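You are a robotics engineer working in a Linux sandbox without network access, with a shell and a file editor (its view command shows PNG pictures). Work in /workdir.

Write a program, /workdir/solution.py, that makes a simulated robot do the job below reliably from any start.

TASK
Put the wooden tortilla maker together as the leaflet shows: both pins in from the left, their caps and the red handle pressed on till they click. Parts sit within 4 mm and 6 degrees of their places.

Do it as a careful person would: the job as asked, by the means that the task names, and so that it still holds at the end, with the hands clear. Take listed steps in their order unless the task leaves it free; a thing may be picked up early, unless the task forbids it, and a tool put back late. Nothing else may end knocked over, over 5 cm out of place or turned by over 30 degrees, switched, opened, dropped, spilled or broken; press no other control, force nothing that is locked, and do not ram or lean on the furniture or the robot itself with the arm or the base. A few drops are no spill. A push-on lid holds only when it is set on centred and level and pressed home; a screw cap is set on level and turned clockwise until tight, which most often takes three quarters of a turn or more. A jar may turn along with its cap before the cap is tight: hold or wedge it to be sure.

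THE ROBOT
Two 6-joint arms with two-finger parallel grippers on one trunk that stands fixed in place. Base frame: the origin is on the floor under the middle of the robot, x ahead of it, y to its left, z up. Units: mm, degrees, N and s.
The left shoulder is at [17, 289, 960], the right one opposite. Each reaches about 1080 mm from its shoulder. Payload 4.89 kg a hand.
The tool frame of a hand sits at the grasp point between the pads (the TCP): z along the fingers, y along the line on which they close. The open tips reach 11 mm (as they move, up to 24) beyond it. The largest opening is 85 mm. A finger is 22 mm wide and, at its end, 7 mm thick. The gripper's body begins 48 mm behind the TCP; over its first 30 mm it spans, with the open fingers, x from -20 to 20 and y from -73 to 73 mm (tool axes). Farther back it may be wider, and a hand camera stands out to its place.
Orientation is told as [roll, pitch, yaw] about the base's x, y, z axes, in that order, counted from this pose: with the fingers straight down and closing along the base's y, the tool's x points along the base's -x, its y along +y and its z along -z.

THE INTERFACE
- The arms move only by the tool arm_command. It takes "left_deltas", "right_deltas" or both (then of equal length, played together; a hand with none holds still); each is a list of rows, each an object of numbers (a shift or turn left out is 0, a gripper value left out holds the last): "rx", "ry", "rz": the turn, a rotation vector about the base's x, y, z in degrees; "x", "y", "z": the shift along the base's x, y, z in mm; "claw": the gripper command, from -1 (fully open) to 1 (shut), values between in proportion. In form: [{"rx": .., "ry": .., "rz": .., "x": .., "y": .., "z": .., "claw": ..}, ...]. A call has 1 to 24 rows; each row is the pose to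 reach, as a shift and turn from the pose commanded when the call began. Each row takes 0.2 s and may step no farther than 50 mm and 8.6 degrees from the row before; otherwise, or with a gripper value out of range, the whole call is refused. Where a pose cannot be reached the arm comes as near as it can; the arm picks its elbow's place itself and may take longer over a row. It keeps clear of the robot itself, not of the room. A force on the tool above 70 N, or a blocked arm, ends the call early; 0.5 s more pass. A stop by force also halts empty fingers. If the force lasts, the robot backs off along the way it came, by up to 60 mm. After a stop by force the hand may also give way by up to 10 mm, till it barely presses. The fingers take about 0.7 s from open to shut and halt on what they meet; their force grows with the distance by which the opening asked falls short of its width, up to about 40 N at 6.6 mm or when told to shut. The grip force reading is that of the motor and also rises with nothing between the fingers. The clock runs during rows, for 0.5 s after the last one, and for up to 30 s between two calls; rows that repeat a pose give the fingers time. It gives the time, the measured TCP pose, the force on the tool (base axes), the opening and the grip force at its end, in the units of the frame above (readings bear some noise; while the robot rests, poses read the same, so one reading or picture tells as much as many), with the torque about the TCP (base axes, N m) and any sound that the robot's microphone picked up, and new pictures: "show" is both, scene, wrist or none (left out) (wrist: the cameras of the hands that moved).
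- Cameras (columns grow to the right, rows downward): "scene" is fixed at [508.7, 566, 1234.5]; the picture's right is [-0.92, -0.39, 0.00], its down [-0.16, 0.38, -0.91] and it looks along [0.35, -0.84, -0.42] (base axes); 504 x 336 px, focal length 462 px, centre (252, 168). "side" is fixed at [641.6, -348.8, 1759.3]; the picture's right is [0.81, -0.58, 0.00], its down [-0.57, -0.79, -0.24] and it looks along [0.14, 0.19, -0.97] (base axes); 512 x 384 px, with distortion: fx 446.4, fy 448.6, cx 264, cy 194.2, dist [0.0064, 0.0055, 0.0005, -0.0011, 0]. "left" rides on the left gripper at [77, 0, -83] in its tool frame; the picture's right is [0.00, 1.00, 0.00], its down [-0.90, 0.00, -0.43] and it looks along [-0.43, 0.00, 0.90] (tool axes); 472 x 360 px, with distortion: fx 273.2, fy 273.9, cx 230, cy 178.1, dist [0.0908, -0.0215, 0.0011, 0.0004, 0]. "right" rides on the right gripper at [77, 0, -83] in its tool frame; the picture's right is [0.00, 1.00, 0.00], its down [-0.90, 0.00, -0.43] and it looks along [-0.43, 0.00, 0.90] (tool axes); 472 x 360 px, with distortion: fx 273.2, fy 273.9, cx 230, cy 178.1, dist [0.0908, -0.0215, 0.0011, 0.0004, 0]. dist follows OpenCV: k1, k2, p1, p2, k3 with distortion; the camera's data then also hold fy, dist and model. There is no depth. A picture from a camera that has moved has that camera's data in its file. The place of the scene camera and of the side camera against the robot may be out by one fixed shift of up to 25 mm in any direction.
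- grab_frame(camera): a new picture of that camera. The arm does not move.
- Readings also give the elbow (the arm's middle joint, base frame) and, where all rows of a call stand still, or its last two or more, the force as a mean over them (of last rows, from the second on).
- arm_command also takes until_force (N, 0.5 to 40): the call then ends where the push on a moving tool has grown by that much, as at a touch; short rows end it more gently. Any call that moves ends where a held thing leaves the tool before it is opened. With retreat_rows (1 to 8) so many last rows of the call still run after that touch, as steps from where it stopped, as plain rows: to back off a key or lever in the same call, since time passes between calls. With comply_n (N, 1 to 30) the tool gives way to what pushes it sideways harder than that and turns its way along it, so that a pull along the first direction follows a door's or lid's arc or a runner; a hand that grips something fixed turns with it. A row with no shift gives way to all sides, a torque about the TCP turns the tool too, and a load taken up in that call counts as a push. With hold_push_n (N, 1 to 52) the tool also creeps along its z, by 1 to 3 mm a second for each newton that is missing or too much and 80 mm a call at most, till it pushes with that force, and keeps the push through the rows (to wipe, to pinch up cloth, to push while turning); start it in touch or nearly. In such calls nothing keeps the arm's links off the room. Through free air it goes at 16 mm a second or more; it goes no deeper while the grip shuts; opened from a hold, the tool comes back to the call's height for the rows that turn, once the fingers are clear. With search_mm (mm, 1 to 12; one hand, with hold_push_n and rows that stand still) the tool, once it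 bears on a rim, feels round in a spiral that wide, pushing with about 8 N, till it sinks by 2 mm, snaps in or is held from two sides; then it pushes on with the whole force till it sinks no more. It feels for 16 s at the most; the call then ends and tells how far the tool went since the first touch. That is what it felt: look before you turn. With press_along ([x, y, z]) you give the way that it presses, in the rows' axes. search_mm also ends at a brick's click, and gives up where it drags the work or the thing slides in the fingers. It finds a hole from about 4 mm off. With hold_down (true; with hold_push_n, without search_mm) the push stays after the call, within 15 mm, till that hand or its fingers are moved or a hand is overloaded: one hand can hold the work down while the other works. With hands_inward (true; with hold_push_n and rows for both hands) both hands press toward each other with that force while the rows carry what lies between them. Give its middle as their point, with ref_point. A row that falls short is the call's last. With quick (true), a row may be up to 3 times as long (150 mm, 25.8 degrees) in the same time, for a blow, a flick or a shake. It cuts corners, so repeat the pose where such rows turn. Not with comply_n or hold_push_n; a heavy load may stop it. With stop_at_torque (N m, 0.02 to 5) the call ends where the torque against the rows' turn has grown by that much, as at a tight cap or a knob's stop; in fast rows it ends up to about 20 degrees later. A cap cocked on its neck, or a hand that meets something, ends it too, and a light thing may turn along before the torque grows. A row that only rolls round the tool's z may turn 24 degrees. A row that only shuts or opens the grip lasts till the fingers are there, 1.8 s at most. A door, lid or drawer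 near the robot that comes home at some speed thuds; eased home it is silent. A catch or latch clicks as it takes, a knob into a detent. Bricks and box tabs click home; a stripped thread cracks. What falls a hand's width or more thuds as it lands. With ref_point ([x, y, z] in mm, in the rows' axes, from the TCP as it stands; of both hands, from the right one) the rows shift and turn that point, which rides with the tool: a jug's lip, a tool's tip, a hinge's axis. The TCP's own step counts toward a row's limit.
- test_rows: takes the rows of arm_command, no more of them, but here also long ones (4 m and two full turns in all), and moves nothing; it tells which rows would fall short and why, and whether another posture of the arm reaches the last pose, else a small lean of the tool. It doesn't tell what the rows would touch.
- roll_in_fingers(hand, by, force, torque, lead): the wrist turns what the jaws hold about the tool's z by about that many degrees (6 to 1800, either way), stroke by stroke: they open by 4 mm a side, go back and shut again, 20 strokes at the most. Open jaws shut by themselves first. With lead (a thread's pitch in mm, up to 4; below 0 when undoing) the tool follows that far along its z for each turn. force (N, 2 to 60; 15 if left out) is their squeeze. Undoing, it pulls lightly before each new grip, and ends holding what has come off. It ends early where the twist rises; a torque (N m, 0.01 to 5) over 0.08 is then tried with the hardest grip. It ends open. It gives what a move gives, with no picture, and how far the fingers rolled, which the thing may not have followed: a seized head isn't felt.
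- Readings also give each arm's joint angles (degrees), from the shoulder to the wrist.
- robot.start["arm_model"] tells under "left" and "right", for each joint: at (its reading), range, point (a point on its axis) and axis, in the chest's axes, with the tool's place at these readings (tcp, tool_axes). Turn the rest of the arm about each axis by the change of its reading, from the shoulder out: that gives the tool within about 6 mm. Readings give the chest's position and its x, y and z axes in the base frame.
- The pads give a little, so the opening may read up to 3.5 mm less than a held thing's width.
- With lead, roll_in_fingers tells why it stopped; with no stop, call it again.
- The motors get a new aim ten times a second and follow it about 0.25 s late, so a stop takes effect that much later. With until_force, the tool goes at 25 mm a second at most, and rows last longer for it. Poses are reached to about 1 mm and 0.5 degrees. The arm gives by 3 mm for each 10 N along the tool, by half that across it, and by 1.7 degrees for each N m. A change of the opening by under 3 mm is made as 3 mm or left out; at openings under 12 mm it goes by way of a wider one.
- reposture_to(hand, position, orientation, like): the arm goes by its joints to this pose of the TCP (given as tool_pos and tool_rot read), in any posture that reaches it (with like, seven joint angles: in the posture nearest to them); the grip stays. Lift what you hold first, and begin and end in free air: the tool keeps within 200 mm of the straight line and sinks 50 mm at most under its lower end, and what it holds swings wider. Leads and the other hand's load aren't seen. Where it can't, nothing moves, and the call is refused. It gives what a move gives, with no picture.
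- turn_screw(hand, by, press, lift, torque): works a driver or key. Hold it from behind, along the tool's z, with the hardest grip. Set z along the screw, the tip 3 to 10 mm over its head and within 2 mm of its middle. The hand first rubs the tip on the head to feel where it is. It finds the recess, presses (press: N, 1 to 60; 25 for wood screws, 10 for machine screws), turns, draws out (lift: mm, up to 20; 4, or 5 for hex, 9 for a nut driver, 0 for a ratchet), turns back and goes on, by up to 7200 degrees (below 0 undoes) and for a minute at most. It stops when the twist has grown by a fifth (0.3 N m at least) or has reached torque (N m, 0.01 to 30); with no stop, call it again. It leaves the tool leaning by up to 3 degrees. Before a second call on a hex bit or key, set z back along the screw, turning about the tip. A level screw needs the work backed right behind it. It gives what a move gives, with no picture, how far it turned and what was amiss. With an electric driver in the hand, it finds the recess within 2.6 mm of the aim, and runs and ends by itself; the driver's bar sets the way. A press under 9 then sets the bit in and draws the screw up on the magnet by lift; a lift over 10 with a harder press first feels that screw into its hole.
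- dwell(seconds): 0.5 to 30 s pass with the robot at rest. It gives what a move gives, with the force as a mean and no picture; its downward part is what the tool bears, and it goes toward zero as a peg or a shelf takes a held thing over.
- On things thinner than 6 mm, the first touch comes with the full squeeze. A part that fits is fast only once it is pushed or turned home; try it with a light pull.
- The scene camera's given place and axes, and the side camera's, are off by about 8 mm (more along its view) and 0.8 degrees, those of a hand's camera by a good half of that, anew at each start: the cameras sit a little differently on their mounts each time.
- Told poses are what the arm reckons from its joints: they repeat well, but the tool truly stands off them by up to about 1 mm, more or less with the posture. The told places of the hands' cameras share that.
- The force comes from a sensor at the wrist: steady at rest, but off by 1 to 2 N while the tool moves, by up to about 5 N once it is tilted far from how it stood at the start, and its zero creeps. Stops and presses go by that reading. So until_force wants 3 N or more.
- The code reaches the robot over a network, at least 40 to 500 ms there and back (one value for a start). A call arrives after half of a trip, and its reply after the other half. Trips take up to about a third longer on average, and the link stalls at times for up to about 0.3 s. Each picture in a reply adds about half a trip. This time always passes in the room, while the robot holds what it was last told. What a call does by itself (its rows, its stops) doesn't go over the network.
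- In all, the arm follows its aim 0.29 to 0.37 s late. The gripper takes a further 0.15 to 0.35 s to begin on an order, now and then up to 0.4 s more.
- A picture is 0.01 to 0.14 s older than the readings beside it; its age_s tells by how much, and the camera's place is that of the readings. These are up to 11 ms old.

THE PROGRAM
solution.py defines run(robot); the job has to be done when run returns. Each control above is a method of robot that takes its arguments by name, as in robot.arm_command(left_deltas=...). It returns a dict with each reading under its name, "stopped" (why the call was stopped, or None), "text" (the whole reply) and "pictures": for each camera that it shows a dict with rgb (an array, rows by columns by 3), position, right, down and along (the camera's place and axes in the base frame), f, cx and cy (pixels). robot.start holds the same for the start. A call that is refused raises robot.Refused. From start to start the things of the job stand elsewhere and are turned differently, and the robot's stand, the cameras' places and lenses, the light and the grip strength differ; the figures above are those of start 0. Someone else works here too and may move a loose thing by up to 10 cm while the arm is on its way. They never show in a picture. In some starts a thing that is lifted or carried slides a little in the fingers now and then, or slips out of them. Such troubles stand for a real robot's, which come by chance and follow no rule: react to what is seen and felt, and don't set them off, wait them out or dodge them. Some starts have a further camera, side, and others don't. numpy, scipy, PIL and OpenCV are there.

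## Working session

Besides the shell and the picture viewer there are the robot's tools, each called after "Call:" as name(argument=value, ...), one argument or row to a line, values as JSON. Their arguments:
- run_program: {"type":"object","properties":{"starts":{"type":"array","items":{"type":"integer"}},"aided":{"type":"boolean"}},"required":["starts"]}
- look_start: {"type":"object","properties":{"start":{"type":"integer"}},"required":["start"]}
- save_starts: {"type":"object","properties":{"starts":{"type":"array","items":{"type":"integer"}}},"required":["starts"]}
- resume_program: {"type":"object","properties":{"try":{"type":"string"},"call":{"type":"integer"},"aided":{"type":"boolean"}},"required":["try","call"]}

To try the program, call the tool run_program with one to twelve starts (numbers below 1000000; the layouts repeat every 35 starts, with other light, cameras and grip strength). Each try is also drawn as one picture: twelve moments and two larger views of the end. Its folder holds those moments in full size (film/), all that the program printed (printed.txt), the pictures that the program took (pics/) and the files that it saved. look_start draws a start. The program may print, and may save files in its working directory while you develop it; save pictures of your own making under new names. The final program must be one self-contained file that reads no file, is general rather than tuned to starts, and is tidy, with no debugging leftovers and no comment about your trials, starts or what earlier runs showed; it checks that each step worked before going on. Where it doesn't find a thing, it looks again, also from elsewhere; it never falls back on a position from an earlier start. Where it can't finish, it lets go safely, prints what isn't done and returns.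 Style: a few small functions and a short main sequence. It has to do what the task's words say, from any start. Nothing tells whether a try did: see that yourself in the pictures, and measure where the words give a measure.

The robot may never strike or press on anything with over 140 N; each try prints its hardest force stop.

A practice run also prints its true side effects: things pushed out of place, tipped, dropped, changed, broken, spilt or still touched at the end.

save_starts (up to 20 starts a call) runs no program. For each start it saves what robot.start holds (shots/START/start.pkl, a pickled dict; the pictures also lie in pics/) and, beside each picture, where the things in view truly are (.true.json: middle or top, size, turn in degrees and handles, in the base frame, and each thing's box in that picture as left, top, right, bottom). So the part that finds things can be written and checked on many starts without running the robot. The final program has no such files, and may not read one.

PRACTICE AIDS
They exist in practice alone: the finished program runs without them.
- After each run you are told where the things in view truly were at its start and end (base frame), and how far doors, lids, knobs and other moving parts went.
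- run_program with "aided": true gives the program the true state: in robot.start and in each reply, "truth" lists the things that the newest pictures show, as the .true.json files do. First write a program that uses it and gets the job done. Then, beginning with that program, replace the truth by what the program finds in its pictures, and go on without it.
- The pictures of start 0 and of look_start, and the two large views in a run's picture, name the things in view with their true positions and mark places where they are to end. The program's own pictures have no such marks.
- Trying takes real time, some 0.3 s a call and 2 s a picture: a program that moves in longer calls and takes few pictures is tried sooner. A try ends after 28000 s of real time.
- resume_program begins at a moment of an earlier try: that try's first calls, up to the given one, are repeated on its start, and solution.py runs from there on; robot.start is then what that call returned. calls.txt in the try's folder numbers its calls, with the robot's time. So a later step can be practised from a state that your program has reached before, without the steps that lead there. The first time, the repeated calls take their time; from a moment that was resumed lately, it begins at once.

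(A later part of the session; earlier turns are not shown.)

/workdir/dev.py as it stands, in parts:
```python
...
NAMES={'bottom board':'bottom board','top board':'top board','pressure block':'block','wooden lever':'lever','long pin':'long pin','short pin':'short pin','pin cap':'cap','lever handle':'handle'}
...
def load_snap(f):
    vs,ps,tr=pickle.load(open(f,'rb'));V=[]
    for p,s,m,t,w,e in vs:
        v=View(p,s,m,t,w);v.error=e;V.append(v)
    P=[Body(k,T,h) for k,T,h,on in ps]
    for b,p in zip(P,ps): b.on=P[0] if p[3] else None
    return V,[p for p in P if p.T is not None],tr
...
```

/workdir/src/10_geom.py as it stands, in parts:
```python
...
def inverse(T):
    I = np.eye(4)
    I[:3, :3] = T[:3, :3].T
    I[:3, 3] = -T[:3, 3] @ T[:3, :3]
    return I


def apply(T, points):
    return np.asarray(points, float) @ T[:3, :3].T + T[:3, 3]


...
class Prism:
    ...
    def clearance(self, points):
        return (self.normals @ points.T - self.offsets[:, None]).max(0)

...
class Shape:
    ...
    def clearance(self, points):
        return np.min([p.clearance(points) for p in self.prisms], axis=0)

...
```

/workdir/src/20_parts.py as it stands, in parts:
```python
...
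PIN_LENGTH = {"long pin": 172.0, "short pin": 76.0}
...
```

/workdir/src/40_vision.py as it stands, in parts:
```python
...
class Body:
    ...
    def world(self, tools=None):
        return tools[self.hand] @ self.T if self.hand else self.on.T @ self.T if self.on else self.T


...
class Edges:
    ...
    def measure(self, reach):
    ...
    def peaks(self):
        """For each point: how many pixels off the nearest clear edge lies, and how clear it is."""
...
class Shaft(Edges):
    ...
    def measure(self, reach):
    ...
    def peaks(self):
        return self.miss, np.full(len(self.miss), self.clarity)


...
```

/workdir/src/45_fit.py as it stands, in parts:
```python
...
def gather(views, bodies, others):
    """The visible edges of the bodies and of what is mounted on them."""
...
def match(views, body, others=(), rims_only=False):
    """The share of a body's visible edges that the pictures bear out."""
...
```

```bash
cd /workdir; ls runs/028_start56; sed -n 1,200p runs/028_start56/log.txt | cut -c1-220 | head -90
```

```text
calls.txt
cp_0.pkl
cp_1.pkl
cp_2.pkl
cp_t56.pkl
cp_t62.pkl
cp_t68.pkl
cp_t74.pkl
cp_t80.pkl
cp_t86.pkl
cp_t92.pkl
cp_t98.pkl
film
film.png
log.txt
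pics
printed.txt
s001_survey.pkl
s002_hover.pkl
s003_topboard.pkl
s004_topboard.pkl
s005_topboard.pkl
s006_hover.pkl
s007_longpin.pkl
s008_longpin.pkl
s009_longpin.pkl
s010_longpin.pkl
s011_longpin.pkl
s012_seek.pkl
s013_seek.pkl
s014_seek.pkl
s015_seek.pkl
s016_seek.pkl
s017_seek.pkl
s018_seek.pkl
solution.py
[0] CHECKPOINT 0 None
[43] found bottom board 0.57 (array([ 837., -208.]), -2)
[43] found top board 0.61 (array([821., -26.]), 0)
[43] found lever 0.68 (array([ 913., -361.]), -8)
[43]   ways lever:1.02/0.79 tipped lever:0.82/0.74
[43] found handle 0.72 (array([ 732., -425.]), 85)
[43] found block 0.84 (array([748., -45.]), 34)
[43]   ways block:1.35/0.88 tipped block:0.51/0.37
[43] found cap 0.58 (array([ 648., -342.]), 100)
[43]   ways cap:0.88/0.63 tipped cap:0.57/0.57
[43] found cap 0.57 (array([ 778., -433.]), 110)
[43]   ways cap:0.76/0.64 tipped cap:0.52/0.52
[43] found long pin 0.54 (array([679., -98.]), -88)
[43] found short pin 0.48 (array([ 926., -431.]), -106)
[43] CHECKPOINT 1 18
[43] plan top board right (80.1 0.0 39.0 | 0.0 -10.0 0.0) 85 [0. 0. 0.] [0. 0. 0.]
[69] hover top board 0.75 (0.4 -0.3 0.0 | 0.0 0.0 -0.0)
[77] gripped 68.0 [0.57 0.42 0.14] 26.3 (-0.1 0.4 -0.2 | -0.1 0.1 -0.1)
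[81] vantage left -35.0 40 0 90
[87]   base (0.1 -0.7 0.0 | 0.0 0.0 0.0) [0.62 0.72]
[87]   locate top board 0.46 (0.2 0.1 0.0 | 0.0 1.6 -0.0) 0.55 (0.9 0.1 -0.7 | 0.1 2.2 0.2)
[87] aim (-1.5 1.1 43.7 | -0.2 2.4 -0.3)
[91] lead (0.4 0.1 -0.3 | 0.1 0.2 -0.3) [ 0.6  0.  -4.1] 68.0
[92]   base (0.1 0.0 0.0 | 0.0 0.0 -0.0) [0.55 0.75]
[92]   locate top board 0.73 (-0.1 -0.1 0.4 | -0.0 0.2 -0.0) 0.65 (-0.1 -0.1 0.5 | -0.1 0.2 -0.0)
[92] aim (0.4 -0.1 -0.2 | 0.2 0.4 -0.3)
[94] lead (0.4 -0.0 -0.2 | -0.1 -0.1 0.2) [ 0.4  0.2 -4.1] 68.0
[105] lead (1.8 0.2 0.0 | -0.0 -0.5 0.1) [ 6.2 -0.1 -3.4] 68.0
[111]   base (0.6 -0.1 0.0 | 0.0 0.0 0.1) [0.55 0.62]
[111]   locate top board 0.68 (-0.1 0.2 0.0 | 0.0 0.0 -0.0) 0.62 (-0.4 0.3 0.4 | 0.2 0.1 0.1)
[111] CHECK top board 0.68 (-0.1 0.2 0.0 | 0.0 0.0 -0.0)
[111] CHECKPOINT 2 36
[111] plan long pin left (105.0 0.0 19.5 | 0.0 0.0 0.0) 16 [0. 0. 0.] [0. 0. 0.]
[121] hover long pin 0.79 (0.4 -2.0 0.0 | -0.0 0.0 0.4)
[129] gripped 8.2 [-0.03 -0.03  0.71] 26.9 (-0.2 0.6 0.5 | 0.2 -0.2 -0.1)
[132] vantage right 35.0 40 70 -90
[140]   base (0.3 2.1 0.0 | 0.0 0.0 0.1) [0.76 0.67]
[140]   locate long pin 0.66 (0.6 -0.1 -0.1 | 0.0 -0.5 -0.0) 0.60 (-0.1 -0.1 -3.2 | 0.1 2.6 0.3) 0.58 (0.7 -0.0 -0.8 | 0.0 0.0 0.0)
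[140] aim (1.8 -1.4 38.7 | 0.1 -0.5 0.1)
[144] lead (-0.2 -0.3 -0.5 | -0.2 -0.1 0.1) [-0.5 -0.4 -0.4] 8.2
[145]   base (-0.8 -1.6 0.0 | 0.0 0.0 -0.0) [0.19 0.68]
[145]   locate long pin 0.41 (-0.1 0.0 -0.3 | -0.0 0.5 -0.1) 0.25 (-2.3 0.0 -2.5 | 0.1 -0.3 -0.2) 0.56 (-1.7 -0.0 -9.1 | -0.0 -3.7 -0.2)
[145] aim (0.4 0.3 1.9 | -0.1 -3.8 0.3)
[148] lead (0.6 1.5 1.0 | 0.0 -0.1 -0.2) [-0.1 -0.2  2.5] 8.2
[149]   base (0.2 0.1 0.0 | 0.0 0.0 0.0) [0.   0.68]
[149]   locate long pin 0.49 (0.1 0.0 -0.2 | 0.0 -0.2 -0.1) 0.50 (5.4 0.1 -0.7 | -0.0 -1.5 0.4) 0.50 (5.6 0.0 -0.8 | -0.0 -1.3 0.2)
[149] aim (-5.0 2.1 -0.1 | 0.0 -1.4 -0.4)
[152]   ! left ['stopped in row 3 (left hand): UF']
[152] lead (-1.5 -0.2 2.5 | 0.0 -0.2 0.1) [ 0.1 -0.2  1.4] 8.2
[153]   base (0.2 0.1 0.0 | 0.0 0.0 -0.0) [0.11 0.67]
[153]   locate long pin 0.52 (0.2 -0.0 -0.0 | -0.0 0.1 0.0) 0.40 (-0.1 0.1 -0.4 | -0.3 -1.1 0.8) 0.51 (4.5 0.0 0.1 | -0.0 -0.2 0.1)
[153] aim (-2.0 0.0 2.7 | 0.0 -0.1 -0.1)
[156]   ! left ['stopped in row 2 (left hand): UF']
[156] lead (-1.1 0.9 2.7 | 0.1 -0.1 0.0) [0.2 0.  1.2] 8.2
[157]   base (0.1 0.2 0.0 | 0.0 0.0 -0.0) [0.   0.68]
[157]   locate long pin 0.52 (0.2 -0.0 -0.0 | -0.0 -0.0 0.1) 0.39 (1.7 0.1 -0.3 | -0.1 -0.2 0.1) 0.49 (3.9 0.0 0.1 | -0.0 -0.1 0.1)
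[157] aim (-1.2 0.8 2.7 | 0.1 -0.1 -0.1)
[160]   ! left ['stopped in row 2 (left hand): UF']
[160] lead (-0.3 0.7 2.5 | 0.1 -0.1 -0.2) [0. 0. 1.] 8.2
[160] TROUBLE the long pin does not come to rest 56
[160] CHECKPOINT t56 56
[162] vantage right 0.0 20 0 -90
[167] vantage right 0.0 20 0 0
[172] seek (0.0 0.0 0.0 | 0.0 0.0 0.0)
[182] TROUBLE there is no room to lay the long pin down 62
[182] CHECKPOINT t62 62
[190] vantage right 0.0 20 0 -90
[195] vantage right 0.0 20 0 0
[200] seek (-0.9 -0.1 0.0 | 0.0 0.0 -0.0)
[205] TROUBLE there is no room to lay the long pin down 68
[205] CHECKPOINT t68 68
[213] vantage right 0.0 20 0 -90
[218] vantage right 0.0 20 0 0
[223] seek (0.0 0.0 0.0 | 0.0 0.0 0.0)
[230] TROUBLE there is no room to lay the long pin down 74
[230] CHECKPOINT t74 74
[238] vantage right 0.0 20 0 -90
[244] vantage right 0.0 20 0 0
[249] seek (0.1 -0.3 0.0 | 0.0 0.0 -0.0)
[254] TROUBLE there is no room to lay the long pin down 80
[254] CHECKPOINT t80 80
[262] vantage right 0.0 20 0 -90
[269] vantage right 0.0 20 0 0
[274] seek (0.0 0.0 0.0 | 0.0 0.0 0.0)
[284] TROUBLE there is no room to lay the long pin down 86
[284] CHECKPOINT t86 86
[291] vantage right 0.0 20 0 -90
[297] vantage right 0.0 20 0 0
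[302] seek (0.0 0.0 0.0 | 0.0 0.0 0.0)
[311] TROUBLE there is no room to lay the long pin down 92
```

```bash
cd /workdir && R=runs/028_start56 && python3 tr.py $R/s007_longpin.pkl $R/s008_longpin.pkl $R/s009_longpin.pkl $R/s011_longpin.pkl; python3 sn.py 1.5 2 $R/s007_longpin.pkl $R/s008_longpin.pkl $R/s009_longpin.pkl; cat tr.py sn.py
```

```text
s007_longpin bottom board true [839.0, -208.0, 788.0] yaw -92.0 tilt 0 err [0.1 1.7 1.6] h -1.7 | long pin* true [745.0, -13.0, 817.0] yaw 50.0 tilt 90 err [-0.9  1.9 -0.7] h -91.6
s008_longpin bottom board true [839.0, -208.0, 788.0] yaw -92.0 tilt 0 err [-0.9  0.   1.6] h -1.8 | long pin* true [745.0, -10.0, 777.0] yaw 84.0 tilt 91 err [ 0.1 -1.2  7.1] h -91.5
s009_longpin bottom board true [839.0, -208.0, 788.0] yaw -92.0 tilt 0 err [-0.9  0.1  1.6] h -1.7 | long pin* true [746.0, -10.0, 771.0] yaw 85.0 tilt 94 err [-0.   4.   7.8] h -92.2
s011_longpin bottom board true [839.0, -208.0, 788.0] yaw -92.0 tilt 0 err [-0.6 -0.   1.6] h -1.8 | long pin* true [745.0, -14.0, 772.0] yaw 85.0 tilt 95 err [0.5 4.1 7.9] h -91.9
# tr.py snaps... : estimate vs truth
exec(open('/workdir/dev.py').read())
for f in sys.argv[1:]:
    V,P,tr=load_snap(f);out=[]
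    for b in P:
        if not (b.hand or b is P[0] or (b.on and b.kind.replace(' ','') in f)): continue
        T=b.world(V[0].tools);c=apply(T,b.shape.bounds.corners.mean(0))
        ts=[t for t in tr or [] if NAMES.get(t['name'])==b.kind]
        if ts:
            t=min(ts,key=lambda t:norm(c-t['centre']));out.append(f"{b.kind}{'*' if b.hand else ''} true {t['centre']} yaw {t['yaw']} tilt {t['tilt']} err {(c-t['centre']).round(1)} h {heading(T):.1f}")
    print(f.split('/')[-1][:-4],' | '.join(out))
# sn.py scale cols files... : overlays of snapshots -> tmp/a.png   (scale<0: no overlay)
exec(open('/workdir/dev.py').read())
sc=float(sys.argv[1]);ims=[]
for f in sys.argv[3:]:
    V,P,_=load_snap(f)
    ims+=[overlay(v,P if sc>0 else [],abs(sc)) for v in V]
tile(ims,int(sys.argv[2]))
```

View /workdir/tmp/a.png

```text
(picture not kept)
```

```bash
cd /workdir && sed -n 14,75p runs/028_start60/log.txt | cut -c1-200; python3 tr.py runs/028_start60/s00[3-7]_top*.pkl runs/028_start60/s01[0-9]_top*.pkl
```

```text
[41] found short pin 0.43 (array([ 992., -415.]), -115)
[41] CHECKPOINT 1 18
[41] plan top board right (78.7 0.0 40.6 | 0.0 -30.0 0.0) 85 [0. 0. 0.] [0. 0. 0.]
[66] hover top board 0.65 (-0.9 0.5 0.0 | 0.0 0.0 -0.1)
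[74] gripped 68.0 [-0.22 -0.94  0.01] 26.4 (0.2 -0.4 -0.5 | -0.1 -0.0 -0.1)
[78] vantage left -70.0 40 70 90
[84]   base (0.1 -0.0 0.0 | 0.0 0.0 0.2) [0.   0.67]
[84]   locate top board 0.27 (-0.1 -0.1 0.3 | 0.1 1.2 0.2) 0.56 (0.8 -0.2 1.4 | 0.1 5.0 0.1)
[84] aim (-1.8 -1.8 46.2 | -0.2 5.1 -0.1)
[88] lead (-0.1 -0.2 0.3 | -0.1 0.1 0.0) [-0.4 -0.7 -4.4] 68.0
[89]   base (1.0 -2.3 0.0 | 0.0 0.0 0.1) [0.51 0.79]
[89]   locate top board 0.71 (0.2 -0.0 -0.4 | -0.0 1.4 0.2) 0.66 (0.1 0.0 -0.3 | -0.1 1.5 0.1)
[89] aim (-1.1 0.9 2.8 | 0.0 1.5 0.1)
[91] lead (0.2 -0.1 -0.3 | 0.0 -0.1 0.1) [-0.3 -0.5 -4.1] 68.0
[92]   base (1.3 -1.1 0.0 | 0.0 0.0 0.3) [0.44 0.79]
[92]   locate top board 0.34 (-0.2 0.0 0.1 | 0.0 0.6 -0.1) 0.64 (-0.2 -0.0 0.5 | -0.1 2.8 0.1)
[92] aim (-0.9 0.3 3.7 | 0.1 2.7 0.1)
[94] lead (-0.3 -0.3 -0.2 | -0.1 -0.1 0.1) [ 0.3  0.2 -4.4] 68.0
[96]   base (0.7 -1.1 0.0 | 0.0 0.0 0.2) [0.57 0.78]
[96]   locate top board 0.38 (-0.3 0.0 -0.2 | 0.1 0.4 -0.2) 0.63 (-0.2 -0.0 0.3 | -0.0 2.9 -0.0)
[96] aim (-1.7 -0.1 4.0 | -0.1 2.8 0.1)
[98] lead (0.1 0.1 0.4 | 0.2 0.2 0.1) [-0.2  0.  -4.7] 68.0
[99]   base (0.5 -0.9 0.0 | 0.0 0.0 0.2) [0.45 0.78]
[99]   locate top board 0.42 (0.6 -0.0 0.1 | 0.1 1.2 -0.0) 0.60 (0.1 -0.2 0.6 | -0.1 3.0 0.1)
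[99] aim (-0.9 -0.0 4.3 | 0.3 3.3 0.1)
[102] lead (0.1 0.1 0.3 | 0.2 0.1 0.1) [ 0.3  0.2 -4.1] 68.0
[102] TROUBLE the top board does not come to rest 37
[102] CHECKPOINT t37 37
[103] vantage left -7.5 40 35 0
[106] vantage left -30.0 30 120 90
[111] seek (-0.6 0.2 0.0 | 0.0 0.0 -0.2)
[124]   ! right ['stopped in row 12 (right hand): UF']
[124] lead (0.2 0.7 1.4 | 0.3 -0.1 -0.0) [-0.1  0.9 -2. ] 68.0
[166] found bottom board 0.56 (array([ 908., -239.]), -7)
[166] found top board 0.5 (array([880., -30.]), 17)
[166] found lever 0.58 (array([ 996., -361.]), 2)
[166]   ways lever:0.86/0.72 tipped lever:0.76/0.67
[166] found handle 0.73 (array([ 783., -443.]), 74)
[166] found block 0.81 (array([770., -17.]), 168)
[166]   ways block:1.35/0.89 tipped block:0.50/0.41
[166] found cap 0.56 (array([ 710., -317.]), 103)
[166]   ways cap:0.83/0.61 tipped cap:0.46/0.46
[166] found cap 0.55 (array([ 885., -418.]), 88)
[166]   ways cap:0.86/0.64 tipped cap:0.51/0.51
[166] found long pin 0.63 (array([696., -57.]), -86)
[166] found short pin 0.45 (array([ 993., -414.]), -115)
[166] plan top board right (78.7 0.0 40.6 | 0.0 -30.0 0.0) 85 [0. 0. 0.] [0. 0. 0.]
[187] hover top board 0.64 (-0.9 0.4 0.0 | 0.0 0.0 -0.1)
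[195] gripped 68.0 [-0.58 -0.4   0.03] 26.5 (-0.3 -0.0 -0.7 | -0.1 -0.0 0.0)
[199] vantage left -70.0 40 70 90
[205]   base (0.1 -0.1 0.0 | 0.0 0.0 0.2) [0.   0.66]
[205]   locate top board 0.28 (0.6 -0.1 0.3 | -0.1 0.6 0.1) 0.60 (0.5 -0.2 1.3 | -0.1 5.9 -0.1)
[205] aim (-1.4 -2.3 47.4 | 0.0 5.8 0.3)
[209] lead (0.3 0.2 -0.4 | -0.4 0.1 -0.1) [ 0.1 -0.7 -3.9] 68.0
[210]   base (1.2 -2.5 0.0 | 0.0 0.0 0.1) [0.45 0.78]
[210]   locate top board 0.69 (0.3 -0.0 0.2 | 0.0 1.9 -0.0) 0.65 (0.4 0.1 -0.1 | 0.0 2.1 0.0)
[210] aim (-0.3 1.0 2.4 | -0.3 2.0 0.1)
[212] lead (0.1 -0.4 -0.1 | -0.1 -0.3 0.2) [ 0.6 -0.2 -4.2] 68.0
[214]   base (1.1 -1.2 0.0 | 0.0 0.0 0.4) [0.47 0.75]
[214]   locate top board 0.35 (0.1 0.0 0.2 | 0.1 0.3 -0.1) 0.61 (-0.3 -0.2 0.6 | -0.1 3.9 0.3)
[214] aim (-2.0 0.6 5.6 | 0.1 3.7 -0.2)
[216] lead (0.0 0.0 0.6 | 0.0 -0.0 -0.1) [-0.6  0.2 -4.1] 68.0
s003_topboard bottom board true [908.0, -239.0, 788.0] yaw -97.0 tilt 0 err [-0.9  1.4  1.6] h -6.8 | top board* true [878.0, -237.0, 853.0] yaw -97.0 tilt 5 err [-1.1  1.  -1. ] h -6.9
s004_topboard bottom board true [908.0, -239.0, 788.0] yaw -97.0 tilt 0 err [-1.1  0.1  1.6] h -7.0 | top board* true [879.0, -235.0, 814.0] yaw -97.0 tilt 2 err [-2.   0.9 -0.3] h -6.8
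s005_topboard bottom board true [908.0, -239.0, 788.0] yaw -97.0 tilt 0 err [-0.9 -0.   1.6] h -6.9 | top board* true [879.0, -236.0, 813.0] yaw -97.0 tilt 3 err [-1.4  0.9 -0.1] h -6.8
s006_topboard bottom board true [908.0, -239.0, 788.0] yaw -97.0 tilt 0 err [-0.5 -0.4  1.6] h -6.9 | top board* true [878.0, -236.0, 813.0] yaw -97.0 tilt 3 err [-0.9  0.3  0.1] h -6.8
s007_topboard bottom board true [908.0, -239.0, 788.0] yaw -97.0 tilt 0 err [-0.5 -0.6  1.6] h -6.9 | top board* true [879.0, -236.0, 813.0] yaw -97.0 tilt 3 err [-0.9  0.1 -0.2] h -6.8
s011_topboard bottom board true [908.0, -239.0, 788.0] yaw -97.0 tilt 0 err [-1.   1.5  1.6] h -6.8 | top board* true [879.0, -236.0, 853.0] yaw -97.0 tilt 6 err [-1.8  0.1 -0.8] h -6.5
s012_topboard bottom board true [908.0, -239.0, 788.0] yaw -97.0 tilt 0 err [-1.5  0.4  1.6] h -7.0 | top board* true [879.0, -234.0, 813.0] yaw -97.0 tilt 2 err [-1.5  0.2 -0.4] h -6.9
s013_topboard bottom board true [908.0, -239.0, 788.0] yaw -97.0 tilt 0 err [-0.7 -0.2  1.6] h -6.8 | top board* true [878.0, -236.0, 814.0] yaw -97.0 tilt 4 err [-1.1  0.8 -0.6] h -7.0
s014_topboard bottom board true [908.0, -239.0, 788.0] yaw -97.0 tilt 0 err [-1.3 -0.2  1.6] h -6.9 | top board* true [878.0, -236.0, 814.0] yaw -97.0 tilt 3 err [-1.3  0.3 -0.6] h -6.9
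s015_topboard bottom board true [908.0, -239.0, 788.0] yaw -97.0 tilt 0 err [-1.1 -0.5  1.6] h -6.8 | top board* true [879.0, -236.0, 813.0] yaw -97.0 tilt 3 err [-1.9  0.7  0.1] h -6.8
s019_topboard bottom board true [908.0, -239.0, 788.0] yaw -97.0 tilt 0 err [-1.   1.4  1.6] h -6.8 | top board* true [879.0, -237.0, 853.0] yaw -97.0 tilt 5 err [-1.   0.8 -0.9] h -6.7
```

```bash
cd /workdir && grep -B8 -A3 TROUBLE runs/028_start59/log.txt | cut -c1-300; echo; grep -B4 -A12 TROUBLE runs/028_start52/log.txt | cut -c1-200; grep "found" runs/028_start52/log.txt | head -9
```

```text
[253] touch (-0.5 0.4 -0.3 | 0.0 0.2 -0.2)
[259]   ! right ['heard: snap']
[259]   press 10.0 [  1.06 -23.07  -0.2 ] [-6.04 25.62  4.11] True
[267] CHECKPOINT 4 109
[267] plan block right (0.0 0.0 27.5 | 0.0 0.0 90.0) 50 [0. 0. 0.] [0. 0. 0.]
[278] hover block 0.89 (0.1 0.9 0.0 | 0.0 0.0 0.0)
[286] gripped 28.1 [-0.1   0.21 -0.05] 34.2 (0.3 -0.3 -0.2 | -0.1 0.0 -0.0)
[287]   ! right ['stopped in row 5 (right hand): the held thing left the tool; the commanded pose is now the measured one']
[287] TROUBLE the right arm was stopped on its way 118
[287] CHECKPOINT t118 118
[326] found bottom board 0.55 (array([ 834., -224.]), 6)
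[326] found lever 0.67 (array([ 988., -337.]), 4)

[354] slid 0.56 (-1.1 -0.2 0.8 | 0.0 0.3 0.2)
[354] CHECKPOINT 6 142
[354] plan lever right (-75.0 0.0 15.7 | 0.0 0.0 0.0) 38 [0. 0. 0.] [0. 0. 0.]
[359] hover lever 0.45 (-2.5 10.5 0.0 | 0.0 0.0 0.2)
[359] TROUBLE the lever is no longer where it was 144
[359] CHECKPOINT t144 144
[395] found bottom board 0.54 (array([ 834., -144.]), 1)
[395] found lever 0.64 (array([1088., -372.]), -2)
[395]   ways lever:0.99/0.76 tipped lever:0.90/0.72
[395] found handle 0.72 (array([ 820., -506.]), -67)
[395] found cap 0.62 (array([ 983., -472.]), 55)
[395]   ways cap:1.10/0.67 tipped cap:0.55/0.55
[395] found short pin 0.49 (array([ 920., -431.]), -93)
[395] plan lever right (-103.0 0.0 17.3 | 0.0 -10.0 0.0) 46 [0. 0. 0.] [0. 0. 0.]
[413] hover lever 0.75 (-0.3 0.3 0.0 | 0.0 0.0 0.1)
[420] gripped 24.0 [-0.05 -0.33  0.39] 27.8 (0.2 -0.1 0.0 | -0.0 -0.1 -0.1)
[424] vantage left -52.5 40 0 90
--
[484]   ! right ['stopped in row 12 (right hand): UF']
[484] lead (-0.3 0.2 2.1 | -0.1 -0.1 -0.3) [ 0.3 -0.4  1. ] 8.0
[488] plan short pin left (15.0 0.0 18.0 | 0.0 0.0 0.0) 30 [0. 0. 0.] [35.  0.  0.]
[498] hover short pin 0.35 (-13.9 0.4 -0.9 | -0.0 0.0 0.3)
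[498] TROUBLE the short pin is no longer where it was 198
[498] CHECKPOINT t198 198
[540] found bottom board 0.53 (array([ 834., -144.]), 1)
[540] found handle 0.73 (array([ 820., -506.]), -67)
[540] found cap 0.62 (array([ 983., -472.]), 54)
[540]   ways cap:1.10/0.67 tipped cap:0.54/0.54
[540] found short pin 0.64 (array([736.,  54.]), -90)
[540] plan short pin left (15.0 0.0 18.0 | 0.0 0.0 0.0) 30 [0. 0. 0.] [35.  0.  0.]
[552] hover short pin 0.54 (-1.3 -0.9 -0.1 | -0.1 0.0 0.9)
[560] gripped 8.0 [-0.11 -0.04  0.25] 27.4 (-0.4 -0.2 -0.4 | -0.2 -0.2 -0.2)
[563] vantage right 35.0 30 35 -90
[569]   base (0.5 -0.9 0.0 | 0.0 0.0 0.3) [0.47 0.67]
[569]   locate short pin 0.52 (-0.4 0.1 0.3 | -0.0 -0.2 0.1) 0.52 (-0.7 0.3 1.2 | -0.1 0.9 -0.2) 0.54 (-0.7 0.2 1.3 | -0.1 1.0 0.1)
[37] found bottom board 0.58 (array([ 941., -215.]), 8)
[37] found top board 0.36 (array([840.,  17.]), -10)
[37] found lever 0.62 (array([1015., -380.]), -2)
[37] found handle 0.72 (array([ 820., -506.]), -67)
[37] found block 0.81 (array([725.,  53.]), 69)
[37] found cap 0.64 (array([ 982., -471.]), 54)
[37] found cap 0.55 (array([ 697., -232.]), 102)
[37] found long pin 0.52 (array([786., -70.]), -94)
[37] found short pin 0.45 (array([ 921., -431.]), -94)
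```

```bash
cd /workdir && grep -B12 "short pin is no longer" runs/028_start52/log.txt runs/026_start39/log.txt runs/026_start48/log.txt | cut -d- -f2- | cut -c1-170; ls runs/028_start52 | grep -E "^s0" | tr '\n' ' '; cat dev.py
```

```text
[450] lead (-0.3 -0.4 1.5 | -0.2 0.2 -0.1) [-1.9 -0.4  4.3] 24.0
[454]   base (0.2 0.5 0.0 | 0.0 0.0 0.2) [0.66 0.59]
[454]   locate lever 0.68 (0.6 0.7 0.0 | 0.0 0.0 0.3) 0.68 (0.7 0.2 0.3 | -2.6 -0.2 0.3)
[454] CHECK lever 0.68 (0.6 0.7 0.0 | 0.0 0.0 0.3)
[454] CHECKPOINT 7 182
[454] plan short pin right (15.0 0.0 18.0 | 0.0 0.0 0.0) 30 [0. 0. 0.] [0. 0. 0.]
[467] hover short pin 0.6 (0.2 -0.4 0.0 | 0.0 -0.0 -0.8)
[474] gripped 8.0 [ 0.06 -0.45  0.42] 28.1 (0.2 -0.0 0.3 | -0.0 -0.1 0.2)
[484]   ! right ['stopped in row 12 (right hand): UF']
[484] lead (-0.3 0.2 2.1 | -0.1 -0.1 -0.3) [ 0.3 -0.4  1. ] 8.0
[488] plan short pin left (15.0 0.0 18.0 | 0.0 0.0 0.0) 30 [0. 0. 0.] [35.  0.  0.]
[498] hover short pin 0.35 (-13.9 0.4 -0.9 | -0.0 0.0 0.3)
runs/028_start52/log.txt:[498] TROUBLE the short pin is no longer where it was 198
-
[399] lead (0.2 0.3 -0.0 | -0.2 -0.0 0.1) [ 0.  -0.1 -0.6] 24.0
[400]   base (0.2 -0.1 0.0 | 0.0 0.0 0.0) [0.75 0.67]
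[400]   locate lever 0.60 (-0.1 0.1 -0.2 | 0.0 0.2 -0.1) 0.55 (-0.1 0.1 -0.4 | -0.0 0.2 -0.1)
[400] aim (0.1 0.6 -0.1 | -0.2 0.2 0.2)
[402] lead (0.1 0.6 -0.1 | -0.2 0.2 0.2) [-0.1 -0.4 -0.4] 24.0
[416] lead (-0.3 -0.2 0.3 | 0.2 0.1 -0.3) [-0.6 -0.3  0.8] 24.0
[420]   base (-0.1 -0.3 0.0 | 0.0 0.0 0.0) [0.72 0.61]
[420]   locate lever 0.69 (1.1 -0.1 0.0 | 0.0 0.0 -0.1) 0.69 (1.7 -0.7 -0.6 | -3.5 -0.1 -0.1)
[420] CHECK lever 0.69 (1.1 -0.1 0.0 | 0.0 0.0 -0.1)
[420] CHECKPOINT 7 164
[426] plan short pin right (15.0 0.0 18.0 | 0.0 0.0 0.0) 30 [0. 0. 0.] [0. 0. 0.]
[433] hover short pin 0.4 (-13.1 1.1 -0.8 | 0.0 0.0 -0.5)
runs/026_start39/log.txt:[433] TROUBLE the short pin is no longer where it was 168
-
[440] lead (-0.1 -0.2 0.1 | 0.3 0.0 -0.1) [-2.7 -0.7  0. ] 23.9
[445]   base (-0.0 -0.3 0.0 | 0.0 0.0 0.1) [0.74 0.64]
[445]   locate lever 0.70 (1.1 0.2 0.0 | 0.0 0.0 0.1) 0.66 (1.3 -0.4 -0.0 | -3.5 -0.1 0.1)
[445] CHECK lever 0.7 (1.1 0.2 0.0 | 0.0 0.0 0.1)
[445] CHECKPOINT 7 161
[452] plan short pin right (15.0 0.0 18.0 | 0.0 0.0 0.0) 30 [0. 0. 0.] [0. 0. 0.]
[458] hover short pin 0.61 (0.2 0.6 0.0 | 0.1 -0.0 -1.1)
[466] gripped 8.1 [ 0.17 -0.59  0.31] 40.0 (-0.6 -0.0 -0.2 | -0.3 0.2 -0.1)
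[477]   ! right ['stopped in row 12 (right hand): UF']
[477] lead (-0.3 -0.1 1.9 | 0.2 0.1 0.2) [-0.1 -0.6  1. ] 8.1
[487] plan short pin left (15.0 0.0 18.0 | 0.0 0.0 0.0) 30 [0. 0. 0.] [35.  0.  0.]
[492] hover short pin 0.23 (0.3 -0.2 0.0 | 0.0 0.0 -0.4)
runs/026_start48/log.txt:[492] TROUBLE the short pin is no longer where it was 177
[492] CHECKPOINT t177 177
[542] found bottom board 0.52 (array([ 801., -203.]), 1)
[542] found handle 0.72 (array([ 744., -504.]), 68)
[542] found cap 0.58 (array([ 682., -408.]), 76)
[542] found short pin 0.6 (array([735.,  55.]), -89)
[542] plan short pin left (15.0 0.0 18.0 | 0.0 0.0 0.0) 30 [0. 0. 0.] [35.  0.  0.]
[554] hover short pin 0.25 (-0.1 -0.4 -0.0 | 0.0 -0.0 -0.5)
runs/026_start48/log.txt:[554] TROUBLE the short pin is no longer where it was 199
s001_survey.pkl s002_hover.pkl s003_topboard.pkl s004_topboard.pkl s005_topboard.pkl s006_hover.pkl s007_longpin.pkl s008_longpin.pkl s009_mouth.pkl s010_hover.pkl s011_cap.pkl s012_cap.pkl s013_hover.pkl s014_topboard.pkl s015_block.pkl s016_topboard.pkl s017_block.pkl s018_topboard.pkl s019_block.pkl s020_block.pkl s021_hover.pkl s022_hover.pkl s023_survey.pkl s024_hover.pkl s025_lever.pkl s026_lever.pkl s027_lever.pkl s028_hover.pkl s029_hover.pkl s030_survey.pkl s031_hover.pkl s032_shortpin.pkl s033_shortpin.pkl s034_mouth.pkl s035_hover.pkl s036_cap.pkl s037_cap.pkl s038_mouth.pkl s039_hover.pkl s040_lever.pkl s041_handle.pkl s042_lever.pkl s043_handle.pkl import glob,pickle,sys,time,json
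for _f in sorted(glob.glob('/workdir/src/[1-8]*.py')): exec(compile(open(_f).read(),_f,'exec'))
NAMES={'bottom board':'bottom board','top board':'top board','pressure block':'block','wooden lever':'lever','long pin':'long pin','short pin':'short pin','pin cap':'cap','lever handle':'handle'}
def true_bodies(things):
    out=[]
    for t in things:
        k=NAMES.get(t['name'])
        if not k: continue
        x,y,z=t['centre'];w=t['yaw']
        if k=='bottom board':T=pose(x,y,740,yaw=w+90)
        elif k=='top board':T=pose(x,y,740,yaw=w+90)@pose(-82.5)
        elif k=='block':T=pose(x,y,740,yaw=w+90)
        elif k=='lever':T=pose(x,y,752,yaw=w+90)@pose(100)
        elif k=='long pin':T=pose(x,y,746.7,0,1.7,w+180)@pose(-79)
        elif k=='short pin':T=pose(x,y,747,0,3.8,w+180)@pose(-31)
        else:T=pose(x,y,z,yaw=w-90)
        out.append(Body(k,T))
    return out
def load_survey(d):
    M={'left':np.zeros(6),'right':np.zeros(6)};V=[]
    for s,p,r,t in pickle.load(open(d+'/survey.pkl','rb')):
        V.append(View(p,s,M[s],{a:pose(*r[a+'_tool_pos'],*r[a+'_tool_rot'])@DOWN for a in M},{a:r[a+'_gripper_width'] for a in M}))
    n=int(d.split('start')[1])
    return V,true_bodies(json.load(open(f'/workdir/shots/{n%35}/pics/000_scene.true.json'))['things'])
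def overlay(v,bodies,sc=2,others=None):
    o=cv2.resize(v.picture['rgb'],None,fx=sc,fy=sc,interpolation=cv2.INTER_CUBIC)
    for b in bodies:
        e=Edges(v,b,bodies if others is None else others)
        for p in v.project(apply(v.place_of(b),b.shape.points[e.index])):
            cv2.circle(o,tuple(np.round((p+.5)*sc-.5).astype(int)),int(sc>2),(0,255,255),-1)
    return o
def tile(ims,cols,f='/workdir/tmp/a.png'):
    h=max(i.shape[0] for i in ims);w=max(i.shape[1] for i in ims);W=np.zeros((-(-len(ims)//cols)*h,cols*w,3),np.uint8)
    for k,i in enumerate(ims):
        if i.ndim==2:i=np.dstack([i]*3)
        W[k//cols*h:k//cols*h+i.shape[0],k%cols*w:k%cols*w+i.shape[1]]=np.clip(i,0,255)
    cv2.imwrite(f,W[...,::-1])
def log(*a):
    if VERB: print(*a)
VERB=False
def err(b,B):
    t=min((t for t in B if t.kind==b.kind),key=lambda t:norm(t.T[:3,3]-b.T[:3,3]))
    d=apply(b.T,b.shape.middle)-apply(t.T,t.shape.middle);a=wrap(heading(b.T)-heading(t.T))
    if b.kind in('block','cap','handle'):a=wrap(2*a)/2
    return f'{d[0]:.1f},{d[1]:.1f},{a:.0f}'
vlog=log
def truth_error(p):return ''
def survey(n):
    V,B=load_survey(f'/workdir/runs/007_start{n}')
    st=pickle.load(open(f'/workdir/shots/{n}/start.pkl','rb'))
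    for v in V:
        s=v.side;C=inverse(pose(*st[s+'_tool_pos'],*st[s+'_tool_rot'])@DOWN)@View(st['pictures'][s],s,0,{},{}).told;v.tools[s]=v.told@inverse(C)
    return V,B
np.set_printoptions(precision=2, suppress=True, linewidth=200)
def delta(A, B): M = inverse(A) @ B; return "(" + " ".join(f"{v:.1f}" for v in M[:3, 3]) + " | " + " ".join(f"{v:.1f}" for v in turn_between(np.eye(4), M)) + ")"
def load_snap(f):
    vs,ps,tr=pickle.load(open(f,'rb'));V=[]
    for p,s,m,t,w,e in vs:
        v=View(p,s,m,t,w);v.error=e;V.append(v)
    P=[Body(k,T,h) for k,T,h,on in ps]
    for b,p in zip(P,ps): b.on=P[0] if p[3] else None
    return V,[p for p in P if p.T is not None],tr
def pic_views(run,names,mounts=None):
    st=pickle.load(open('/workdir/shots/0/start.pkl','rb'));V=[]
    M=mounts or {'left':np.zeros(6),'right':np.zeros(6)}
    for n in names:
        p=json.load(open(f'/workdir/runs/{run}/pics/{n}.json'));p['rgb']=cv2.imread(f'/workdir/runs/{run}/pics/{n}.png')[...,::-1];s=n.split('_')[1]
        C=inverse(pose(*st[s+'_tool_pos'],*st[s+'_tool_rot'])@DOWN)@View(st['pictures'][s],s,0,{},{}).told
        v=View(p,s,M[s],dict(REST),{a:85 for a in M});v.tools[s]=v.told@inverse(C);V.append(v)
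    return V
def surveys(run):
    import os,re
    N=sorted((f[:-5] for f in os.listdir(f'/workdir/runs/{run}/pics') if f.endswith('.json') and not f.startswith('000') and 'true' not in f),key=lambda n:int(n.split('_')[0]))
    return [N[m.start():m.end()] for m in re.finditer('rrrrrlll',''.join(n.split('_')[1][0] for n in N))]
```

```bash
cd /workdir && for f in runs/02[5-8]_start*/log.txt; do echo -n "$(dirname $f | cut -d/ -f2): "; awk '/CHECKPOINT 1 /{p=1} /CHECKPOINT 2 /{p=0} p' $f | grep -E "plan top|gripped|\] aim" | sed -E 's/^\[[0-9]+\] //; s/plan top board (left|right) \(([^)]*)\).*/PLAN(\2)/; s/gripped [^]]*\] ([0-9.]+) .*/F\1/; s/aim \([^|]*\| [^ ]+ ([^ ]+) .*/p\1/' | tr '\n' ' ' | cut -c1-200; echo; done
```

```text
025_start36: F38.0 p0.4 p-0.0 

025_start37: 
025_start41: F23.9 p-0.1 p-0.1 

025_start42: F26.7 p-4.3 p-0.3 p-0.2 

025_start44: F34.8 p0.3 p-0.3 

025_start53: F43.6 p-0.5 p0.2 

025_start55: 
025_start61: F25.8 F26.0 F25.8 F25.6 F25.9 F26.0 p-1.6 p-0.3 

026_start37: PLAN(125.0 -35.1 45.9 | 31.3 31.3 -86.0) F23.5 PLAN(125.0 -10.8 46.8 | 23.5 -23.5 87.8) F24.1 p-0.5 p0.0 

026_start38: PLAN(82.7 0.0 40.5 | 0.0 40.0 0.0) F25.1 PLAN(125.0 -6.8 46.8 | 15.7 -15.7 89.0) F24.8 p-0.3 p-0.2 

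026_start39: PLAN(125.0 -10.8 46.8 | 23.5 -23.5 87.8) F25.9 p-1.7 p-1.1 p0.0 

026_start43: PLAN(125.0 -3.2 46.0 | 7.9 -7.9 89.8) F27.7 p-0.1 p-0.2 

026_start45: PLAN(78.7 0.0 40.6 | 0.0 -30.0 0.0) F27.7 p0.1 p0.4 p0.0 

026_start46: PLAN(80.1 0.0 39.0 | 0.0 -10.0 0.0) F24.8 PLAN(80.1 0.0 39.0 | 0.0 -10.0 0.0) F24.9 p8.9 p0.7 

026_start47: PLAN(77.3 0.0 40.5 | 0.0 -40.0 0.0) F38.3 p-0.1 p-0.1 

026_start48: PLAN(125.0 -3.2 46.0 | 7.9 -7.9 89.8) F40.4 p-0.2 p-0.1 

026_start61: PLAN(125.0 -3.2 46.0 | 7.9 -7.9 89.8) F26.0 PLAN(125.0 -20.0 44.5 | 0.0 0.0 90.0) F25.9 PLAN(125.0 0.0 44.5 | 0.0 0.0 90.0) F26.0 p-0.8 p0.0 

026_start67: PLAN(125.0 6.8 46.8 | -15.7 15.7 89.0) F25.4 p-0.1 p-0.0 

027_start37: 
028_start51: PLAN(78.7 0.0 40.6 | 0.0 -30.0 0.0) F37.5 p3.1 p0.3 

028_start52: PLAN(79.7 0.0 40.1 | 0.0 -20.0 0.0) F27.7 p0.1 p0.2 

028_start54: PLAN(125.0 0.0 44.5 | 0.0 0.0 90.0) F22.9 p-0.3 p-0.3 

028_start56: PLAN(80.1 0.0 39.0 | 0.0 -10.0 0.0) F26.3 p2.4 p0.4 

028_start57: PLAN(79.7 0.0 40.1 | 0.0 -20.0 0.0) F26.7 p1.6 p0.6 

028_start58: PLAN(125.0 3.2 46.0 | -7.9 7.9 89.8) F26.0 p-0.3 p-0.1 

028_start59: PLAN(125.0 -6.8 46.8 | 15.7 -15.7 89.0) F33.4 p-0.1 p-0.4 

028_start60: PLAN(78.7 0.0 40.6 | 0.0 -30.0 0.0) F26.4 p5.1 p1.5 p2.7 p2.8 p3.3 PLAN(78.7 0.0 40.6 | 0.0 -30.0 0.0) F26.5 p5.8 p2.0 p3.7 p3.2 p3.4 PLAN(78.7 0.0 40.6 | 0.0 -30.0 0.0) F27.0 p4.9 p0.9 p0.5 

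028_start67: PLAN(125.0 6.8 46.8 | -15.7 15.7 89.0) F25.5 p0.1 p-0.1 

028_start69: PLAN(79.7 0.0 40.1 | 0.0 -20.0 0.0) F36.7 PLAN(125.0 0.0 44.5 | 0.0 0.0 90.0) F36.6 p-0.5 p-0.1 
```

```bash
cd /workdir && cat > tmp/hp.py <<'E'
exec(open('/workdir/dev.py').read())
import re
out=[]
for f in sorted(glob.glob('/workdir/runs/02[5-9]_start*/s*_hover.pkl')):
    try: V,P,tr=load_snap(f)
    except Exception as e: continue
    v=V[0];aimp=apply(v.tools[v.side],(0,0,85))
    b=min((p for p in P if not p.hand),key=lambda p:p.shape.clearance(apply(inverse(p.world()),[aimp]))[0])
    if b.kind in PIN_LENGTH:
        T=b.world();c=apply(T,b.shape.bounds.corners.mean(0))
        ts=[t for t in tr or [] if NAMES.get(t['name'])==b.kind]
        e=((c-ts[0]['centre'])@T[:3,:3]).round(1) if ts else None
        parts=[]
        for ed in gather(V,[b],P):
            ed.measure(2);m,cl=ed.peaks();parts.append(f"{type(ed).__name__}:{ed.trust.sum():.0f}:{ed.trust@(cl*np.exp(-m**2))/ed.trust.sum():.2f}")
        print(f[14:],b.kind,round(match(V,b,P),2),e,*parts);out.append(f)
pickle.dump(out,open('/workdir/tmp/hoverpins.pkl','wb'))
E
python3 tmp/hp.py | grep short
```

```text
025_start36/s024_hover.pkl short pin 0.5 [-2.  -1.2 -0.3] Edges:47:0.47 Shaft:16:0.75
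025_start36/s025_hover.pkl short pin 0.46 [-0.7 -1.5 -0.2] Edges:47:0.66 Shaft:16:0.00
025_start44/s024_hover.pkl short pin 0.1 [-68.3 753.8  -4.5] Edges:45:0.03 Shaft:16:0.34
025_start44/s025_hover.pkl short pin 0.62 [-1.6  0.5 -0.2] Edges:47:0.55 Shaft:16:1.00
025_start44/s026_hover.pkl short pin 0.31 [-1.9  1.  -0.3] Edges:47:0.46 Shaft:16:0.00
025_start53/s024_hover.pkl short pin 0.57 [-0.2 -1.3 -0.2] Edges:47:0.49 Shaft:16:0.99
025_start53/s025_hover.pkl short pin 0.62 [-0.5 -0.7 -0.2] Edges:47:0.70 Shaft:16:0.58
026_start37/s027_hover.pkl short pin 0.66 [-0.9 -0.2 -0.2] Edges:47:0.61 Shaft:16:1.00
026_start37/s028_hover.pkl short pin 0.71 [-2.5  0.9 -0.3] Edges:47:0.68 Shaft:16:1.00
026_start37/s033_hover.pkl short pin 0.7 [-2.3  1.2 -0.3] Edges:47:0.68 Shaft:16:1.00
026_start37/s038_hover.pkl short pin 0.48 [-1.5  1.1 -0.2] Edges:47:0.70 Shaft:16:0.00
026_start38/s025_hover.pkl short pin 0.54 [-3.4  0.6 -0.4] Edges:46:0.44 Shaft:16:1.00
026_start38/s026_hover.pkl short pin 0.37 [-2.3  0.3 -0.3] Edges:47:0.54 Shaft:16:0.00
026_start39/s026_hover.pkl short pin 0.39 [-15.5  -0.1  -1.1] Edges:47:0.22 Shaft:16:0.99
026_start39/s028_hover.pkl short pin 0.63 [-1.5 -0.3 -0.2] Edges:47:0.57 Shaft:16:0.99
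026_start39/s029_hover.pkl short pin 0.66 [-1.   0.9 -0.2] Edges:47:0.62 Shaft:16:0.98
026_start43/s024_hover.pkl short pin 0.59 [-1.1 -0.9 -0.2] Edges:47:0.51 Shaft:16:1.00
026_start43/s025_hover.pkl short pin 0.48 [-0.8 -0.5 -0.2] Edges:47:0.48 Shaft:16:0.64
026_start45/s027_hover.pkl short pin 0.57 [-2.2 -0.3 -0.3] Edges:45:0.48 Shaft:16:1.00
026_start45/s028_hover.pkl short pin 0.39 [-1.8 -0.3 -0.3] Edges:47:0.56 Shaft:16:0.00
026_start46/s026_hover.pkl short pin 0.51 [-2.1  0.1 -0.3] Edges:47:0.40 Shaft:16:1.00
026_start46/s027_hover.pkl short pin 0.44 [-2.1 -1.7 -0.3] Edges:45:0.65 Shaft:16:0.00
026_start47/s024_hover.pkl short pin 0.59 [-1.  -0.6 -0.2] Edges:47:0.52 Shaft:16:0.98
026_start47/s025_hover.pkl short pin 0.57 [-1.5  0.1 -0.2] Edges:47:0.51 Shaft:16:0.89
026_start48/s024_hover.pkl short pin 0.61 [-1.6  1.  -0.2] Edges:47:0.54 Shaft:16:1.00
026_start48/s025_hover.pkl short pin 0.23 [-1.9 -0.4 -0.3] Edges:47:0.34 Shaft:16:0.00
026_start48/s027_hover.pkl short pin 0.25 [-1.9 -0.2 -0.3] Edges:47:0.36 Shaft:16:0.00
026_start48/s029_hover.pkl short pin 0.26 [-1.6 -0.6 -0.2] Edges:47:0.38 Shaft:16:0.00
026_start61/s030_hover.pkl short pin 0.52 [-2.8 -1.4 -0.3] Edges:47:0.42 Shaft:16:0.98
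026_start61/s031_hover.pkl short pin 0.53 [-2.3 -0.9 -0.3] Edges:47:0.45 Shaft:16:0.91
027_start37/s011_hover.pkl short pin 0.65 [-1.2 -0.  -0.2] Edges:47:0.60 Shaft:16:1.00
027_start37/s012_hover.pkl short pin 0.71 [-2.5  1.  -0.3] Edges:47:0.69 Shaft:16:1.00
028_start51/s024_hover.pkl short pin 0.46 [-1.6  0.1 -0.2] Edges:47:0.34 Shaft:16:0.96
028_start51/s025_hover.pkl short pin 0.3 [-0.7 -0.6 -0.2] Edges:47:0.44 Shaft:16:0.00
028_start52/s028_hover.pkl short pin 0.6 [-2.1  0.6 -0.3] Edges:47:0.53 Shaft:16:1.00
028_start52/s029_hover.pkl short pin 0.34 [-16.2   0.8  -1.2] Edges:47:0.16 Shaft:16:0.97
028_start52/s031_hover.pkl short pin 0.54 [-2.2  0.6 -0.3] Edges:47:0.58 Shaft:16:0.57
028_start54/s024_hover.pkl short pin 0.51 [-0.6  0.6 -0.2] Edges:47:0.39 Shaft:16:0.99
028_start54/s025_hover.pkl short pin 0.33 [-0.9  0.  -0.2] Edges:47:0.47 Shaft:16:0.00
028_start57/s024_hover.pkl short pin 0.6 [-2.  -0.7 -0.3] Edges:45:0.52 Shaft:16:1.00
028_start57/s025_hover.pkl short pin 0.43 [-0.7  0.5 -0.2] Edges:47:0.46 Shaft:16:0.49
028_start58/s024_hover.pkl short pin 0.6 [-0.3  0.6 -0.2] Edges:47:0.53 Shaft:16:0.98
028_start58/s025_hover.pkl short pin 0.72 [-0.9 -0.  -0.2] Edges:47:0.72 Shaft:16:0.91
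028_start59/s026_hover.pkl short pin 0.47 [-0.9  0.2 -0.2] Edges:47:0.68 Shaft:16:0.00
028_start59/s027_hover.pkl short pin 0.42 [-0.4 -0.5 -0.2] Edges:51:0.59 Shaft:16:0.00
028_start60/s041_hover.pkl short pin 0.64 [-0.6 -0.8 -0.2] Edges:47:0.58 Shaft:16:1.00
028_start60/s042_hover.pkl short pin 0.39 [-1.  -1.4 -0.2] Edges:47:0.57 Shaft:16:0.00
028_start67/s027_hover.pkl short pin 0.48 [-1.5 -0.  -0.2] Edges:47:0.41 Shaft:16:0.82
028_start67/s028_hover.pkl short pin 0.5 [-1.7  0.8 -0.2] Edges:47:0.50 Shaft:16:0.65
028_start69/s027_hover.pkl short pin 0.58 [-1.2 -0.9 -0.2] Edges:47:0.50 Shaft:16:1.00
028_start69/s028_hover.pkl short pin 0.45 [-2.3 -0.6 -0.3] Edges:47:0.66 Shaft:16:0.00
```

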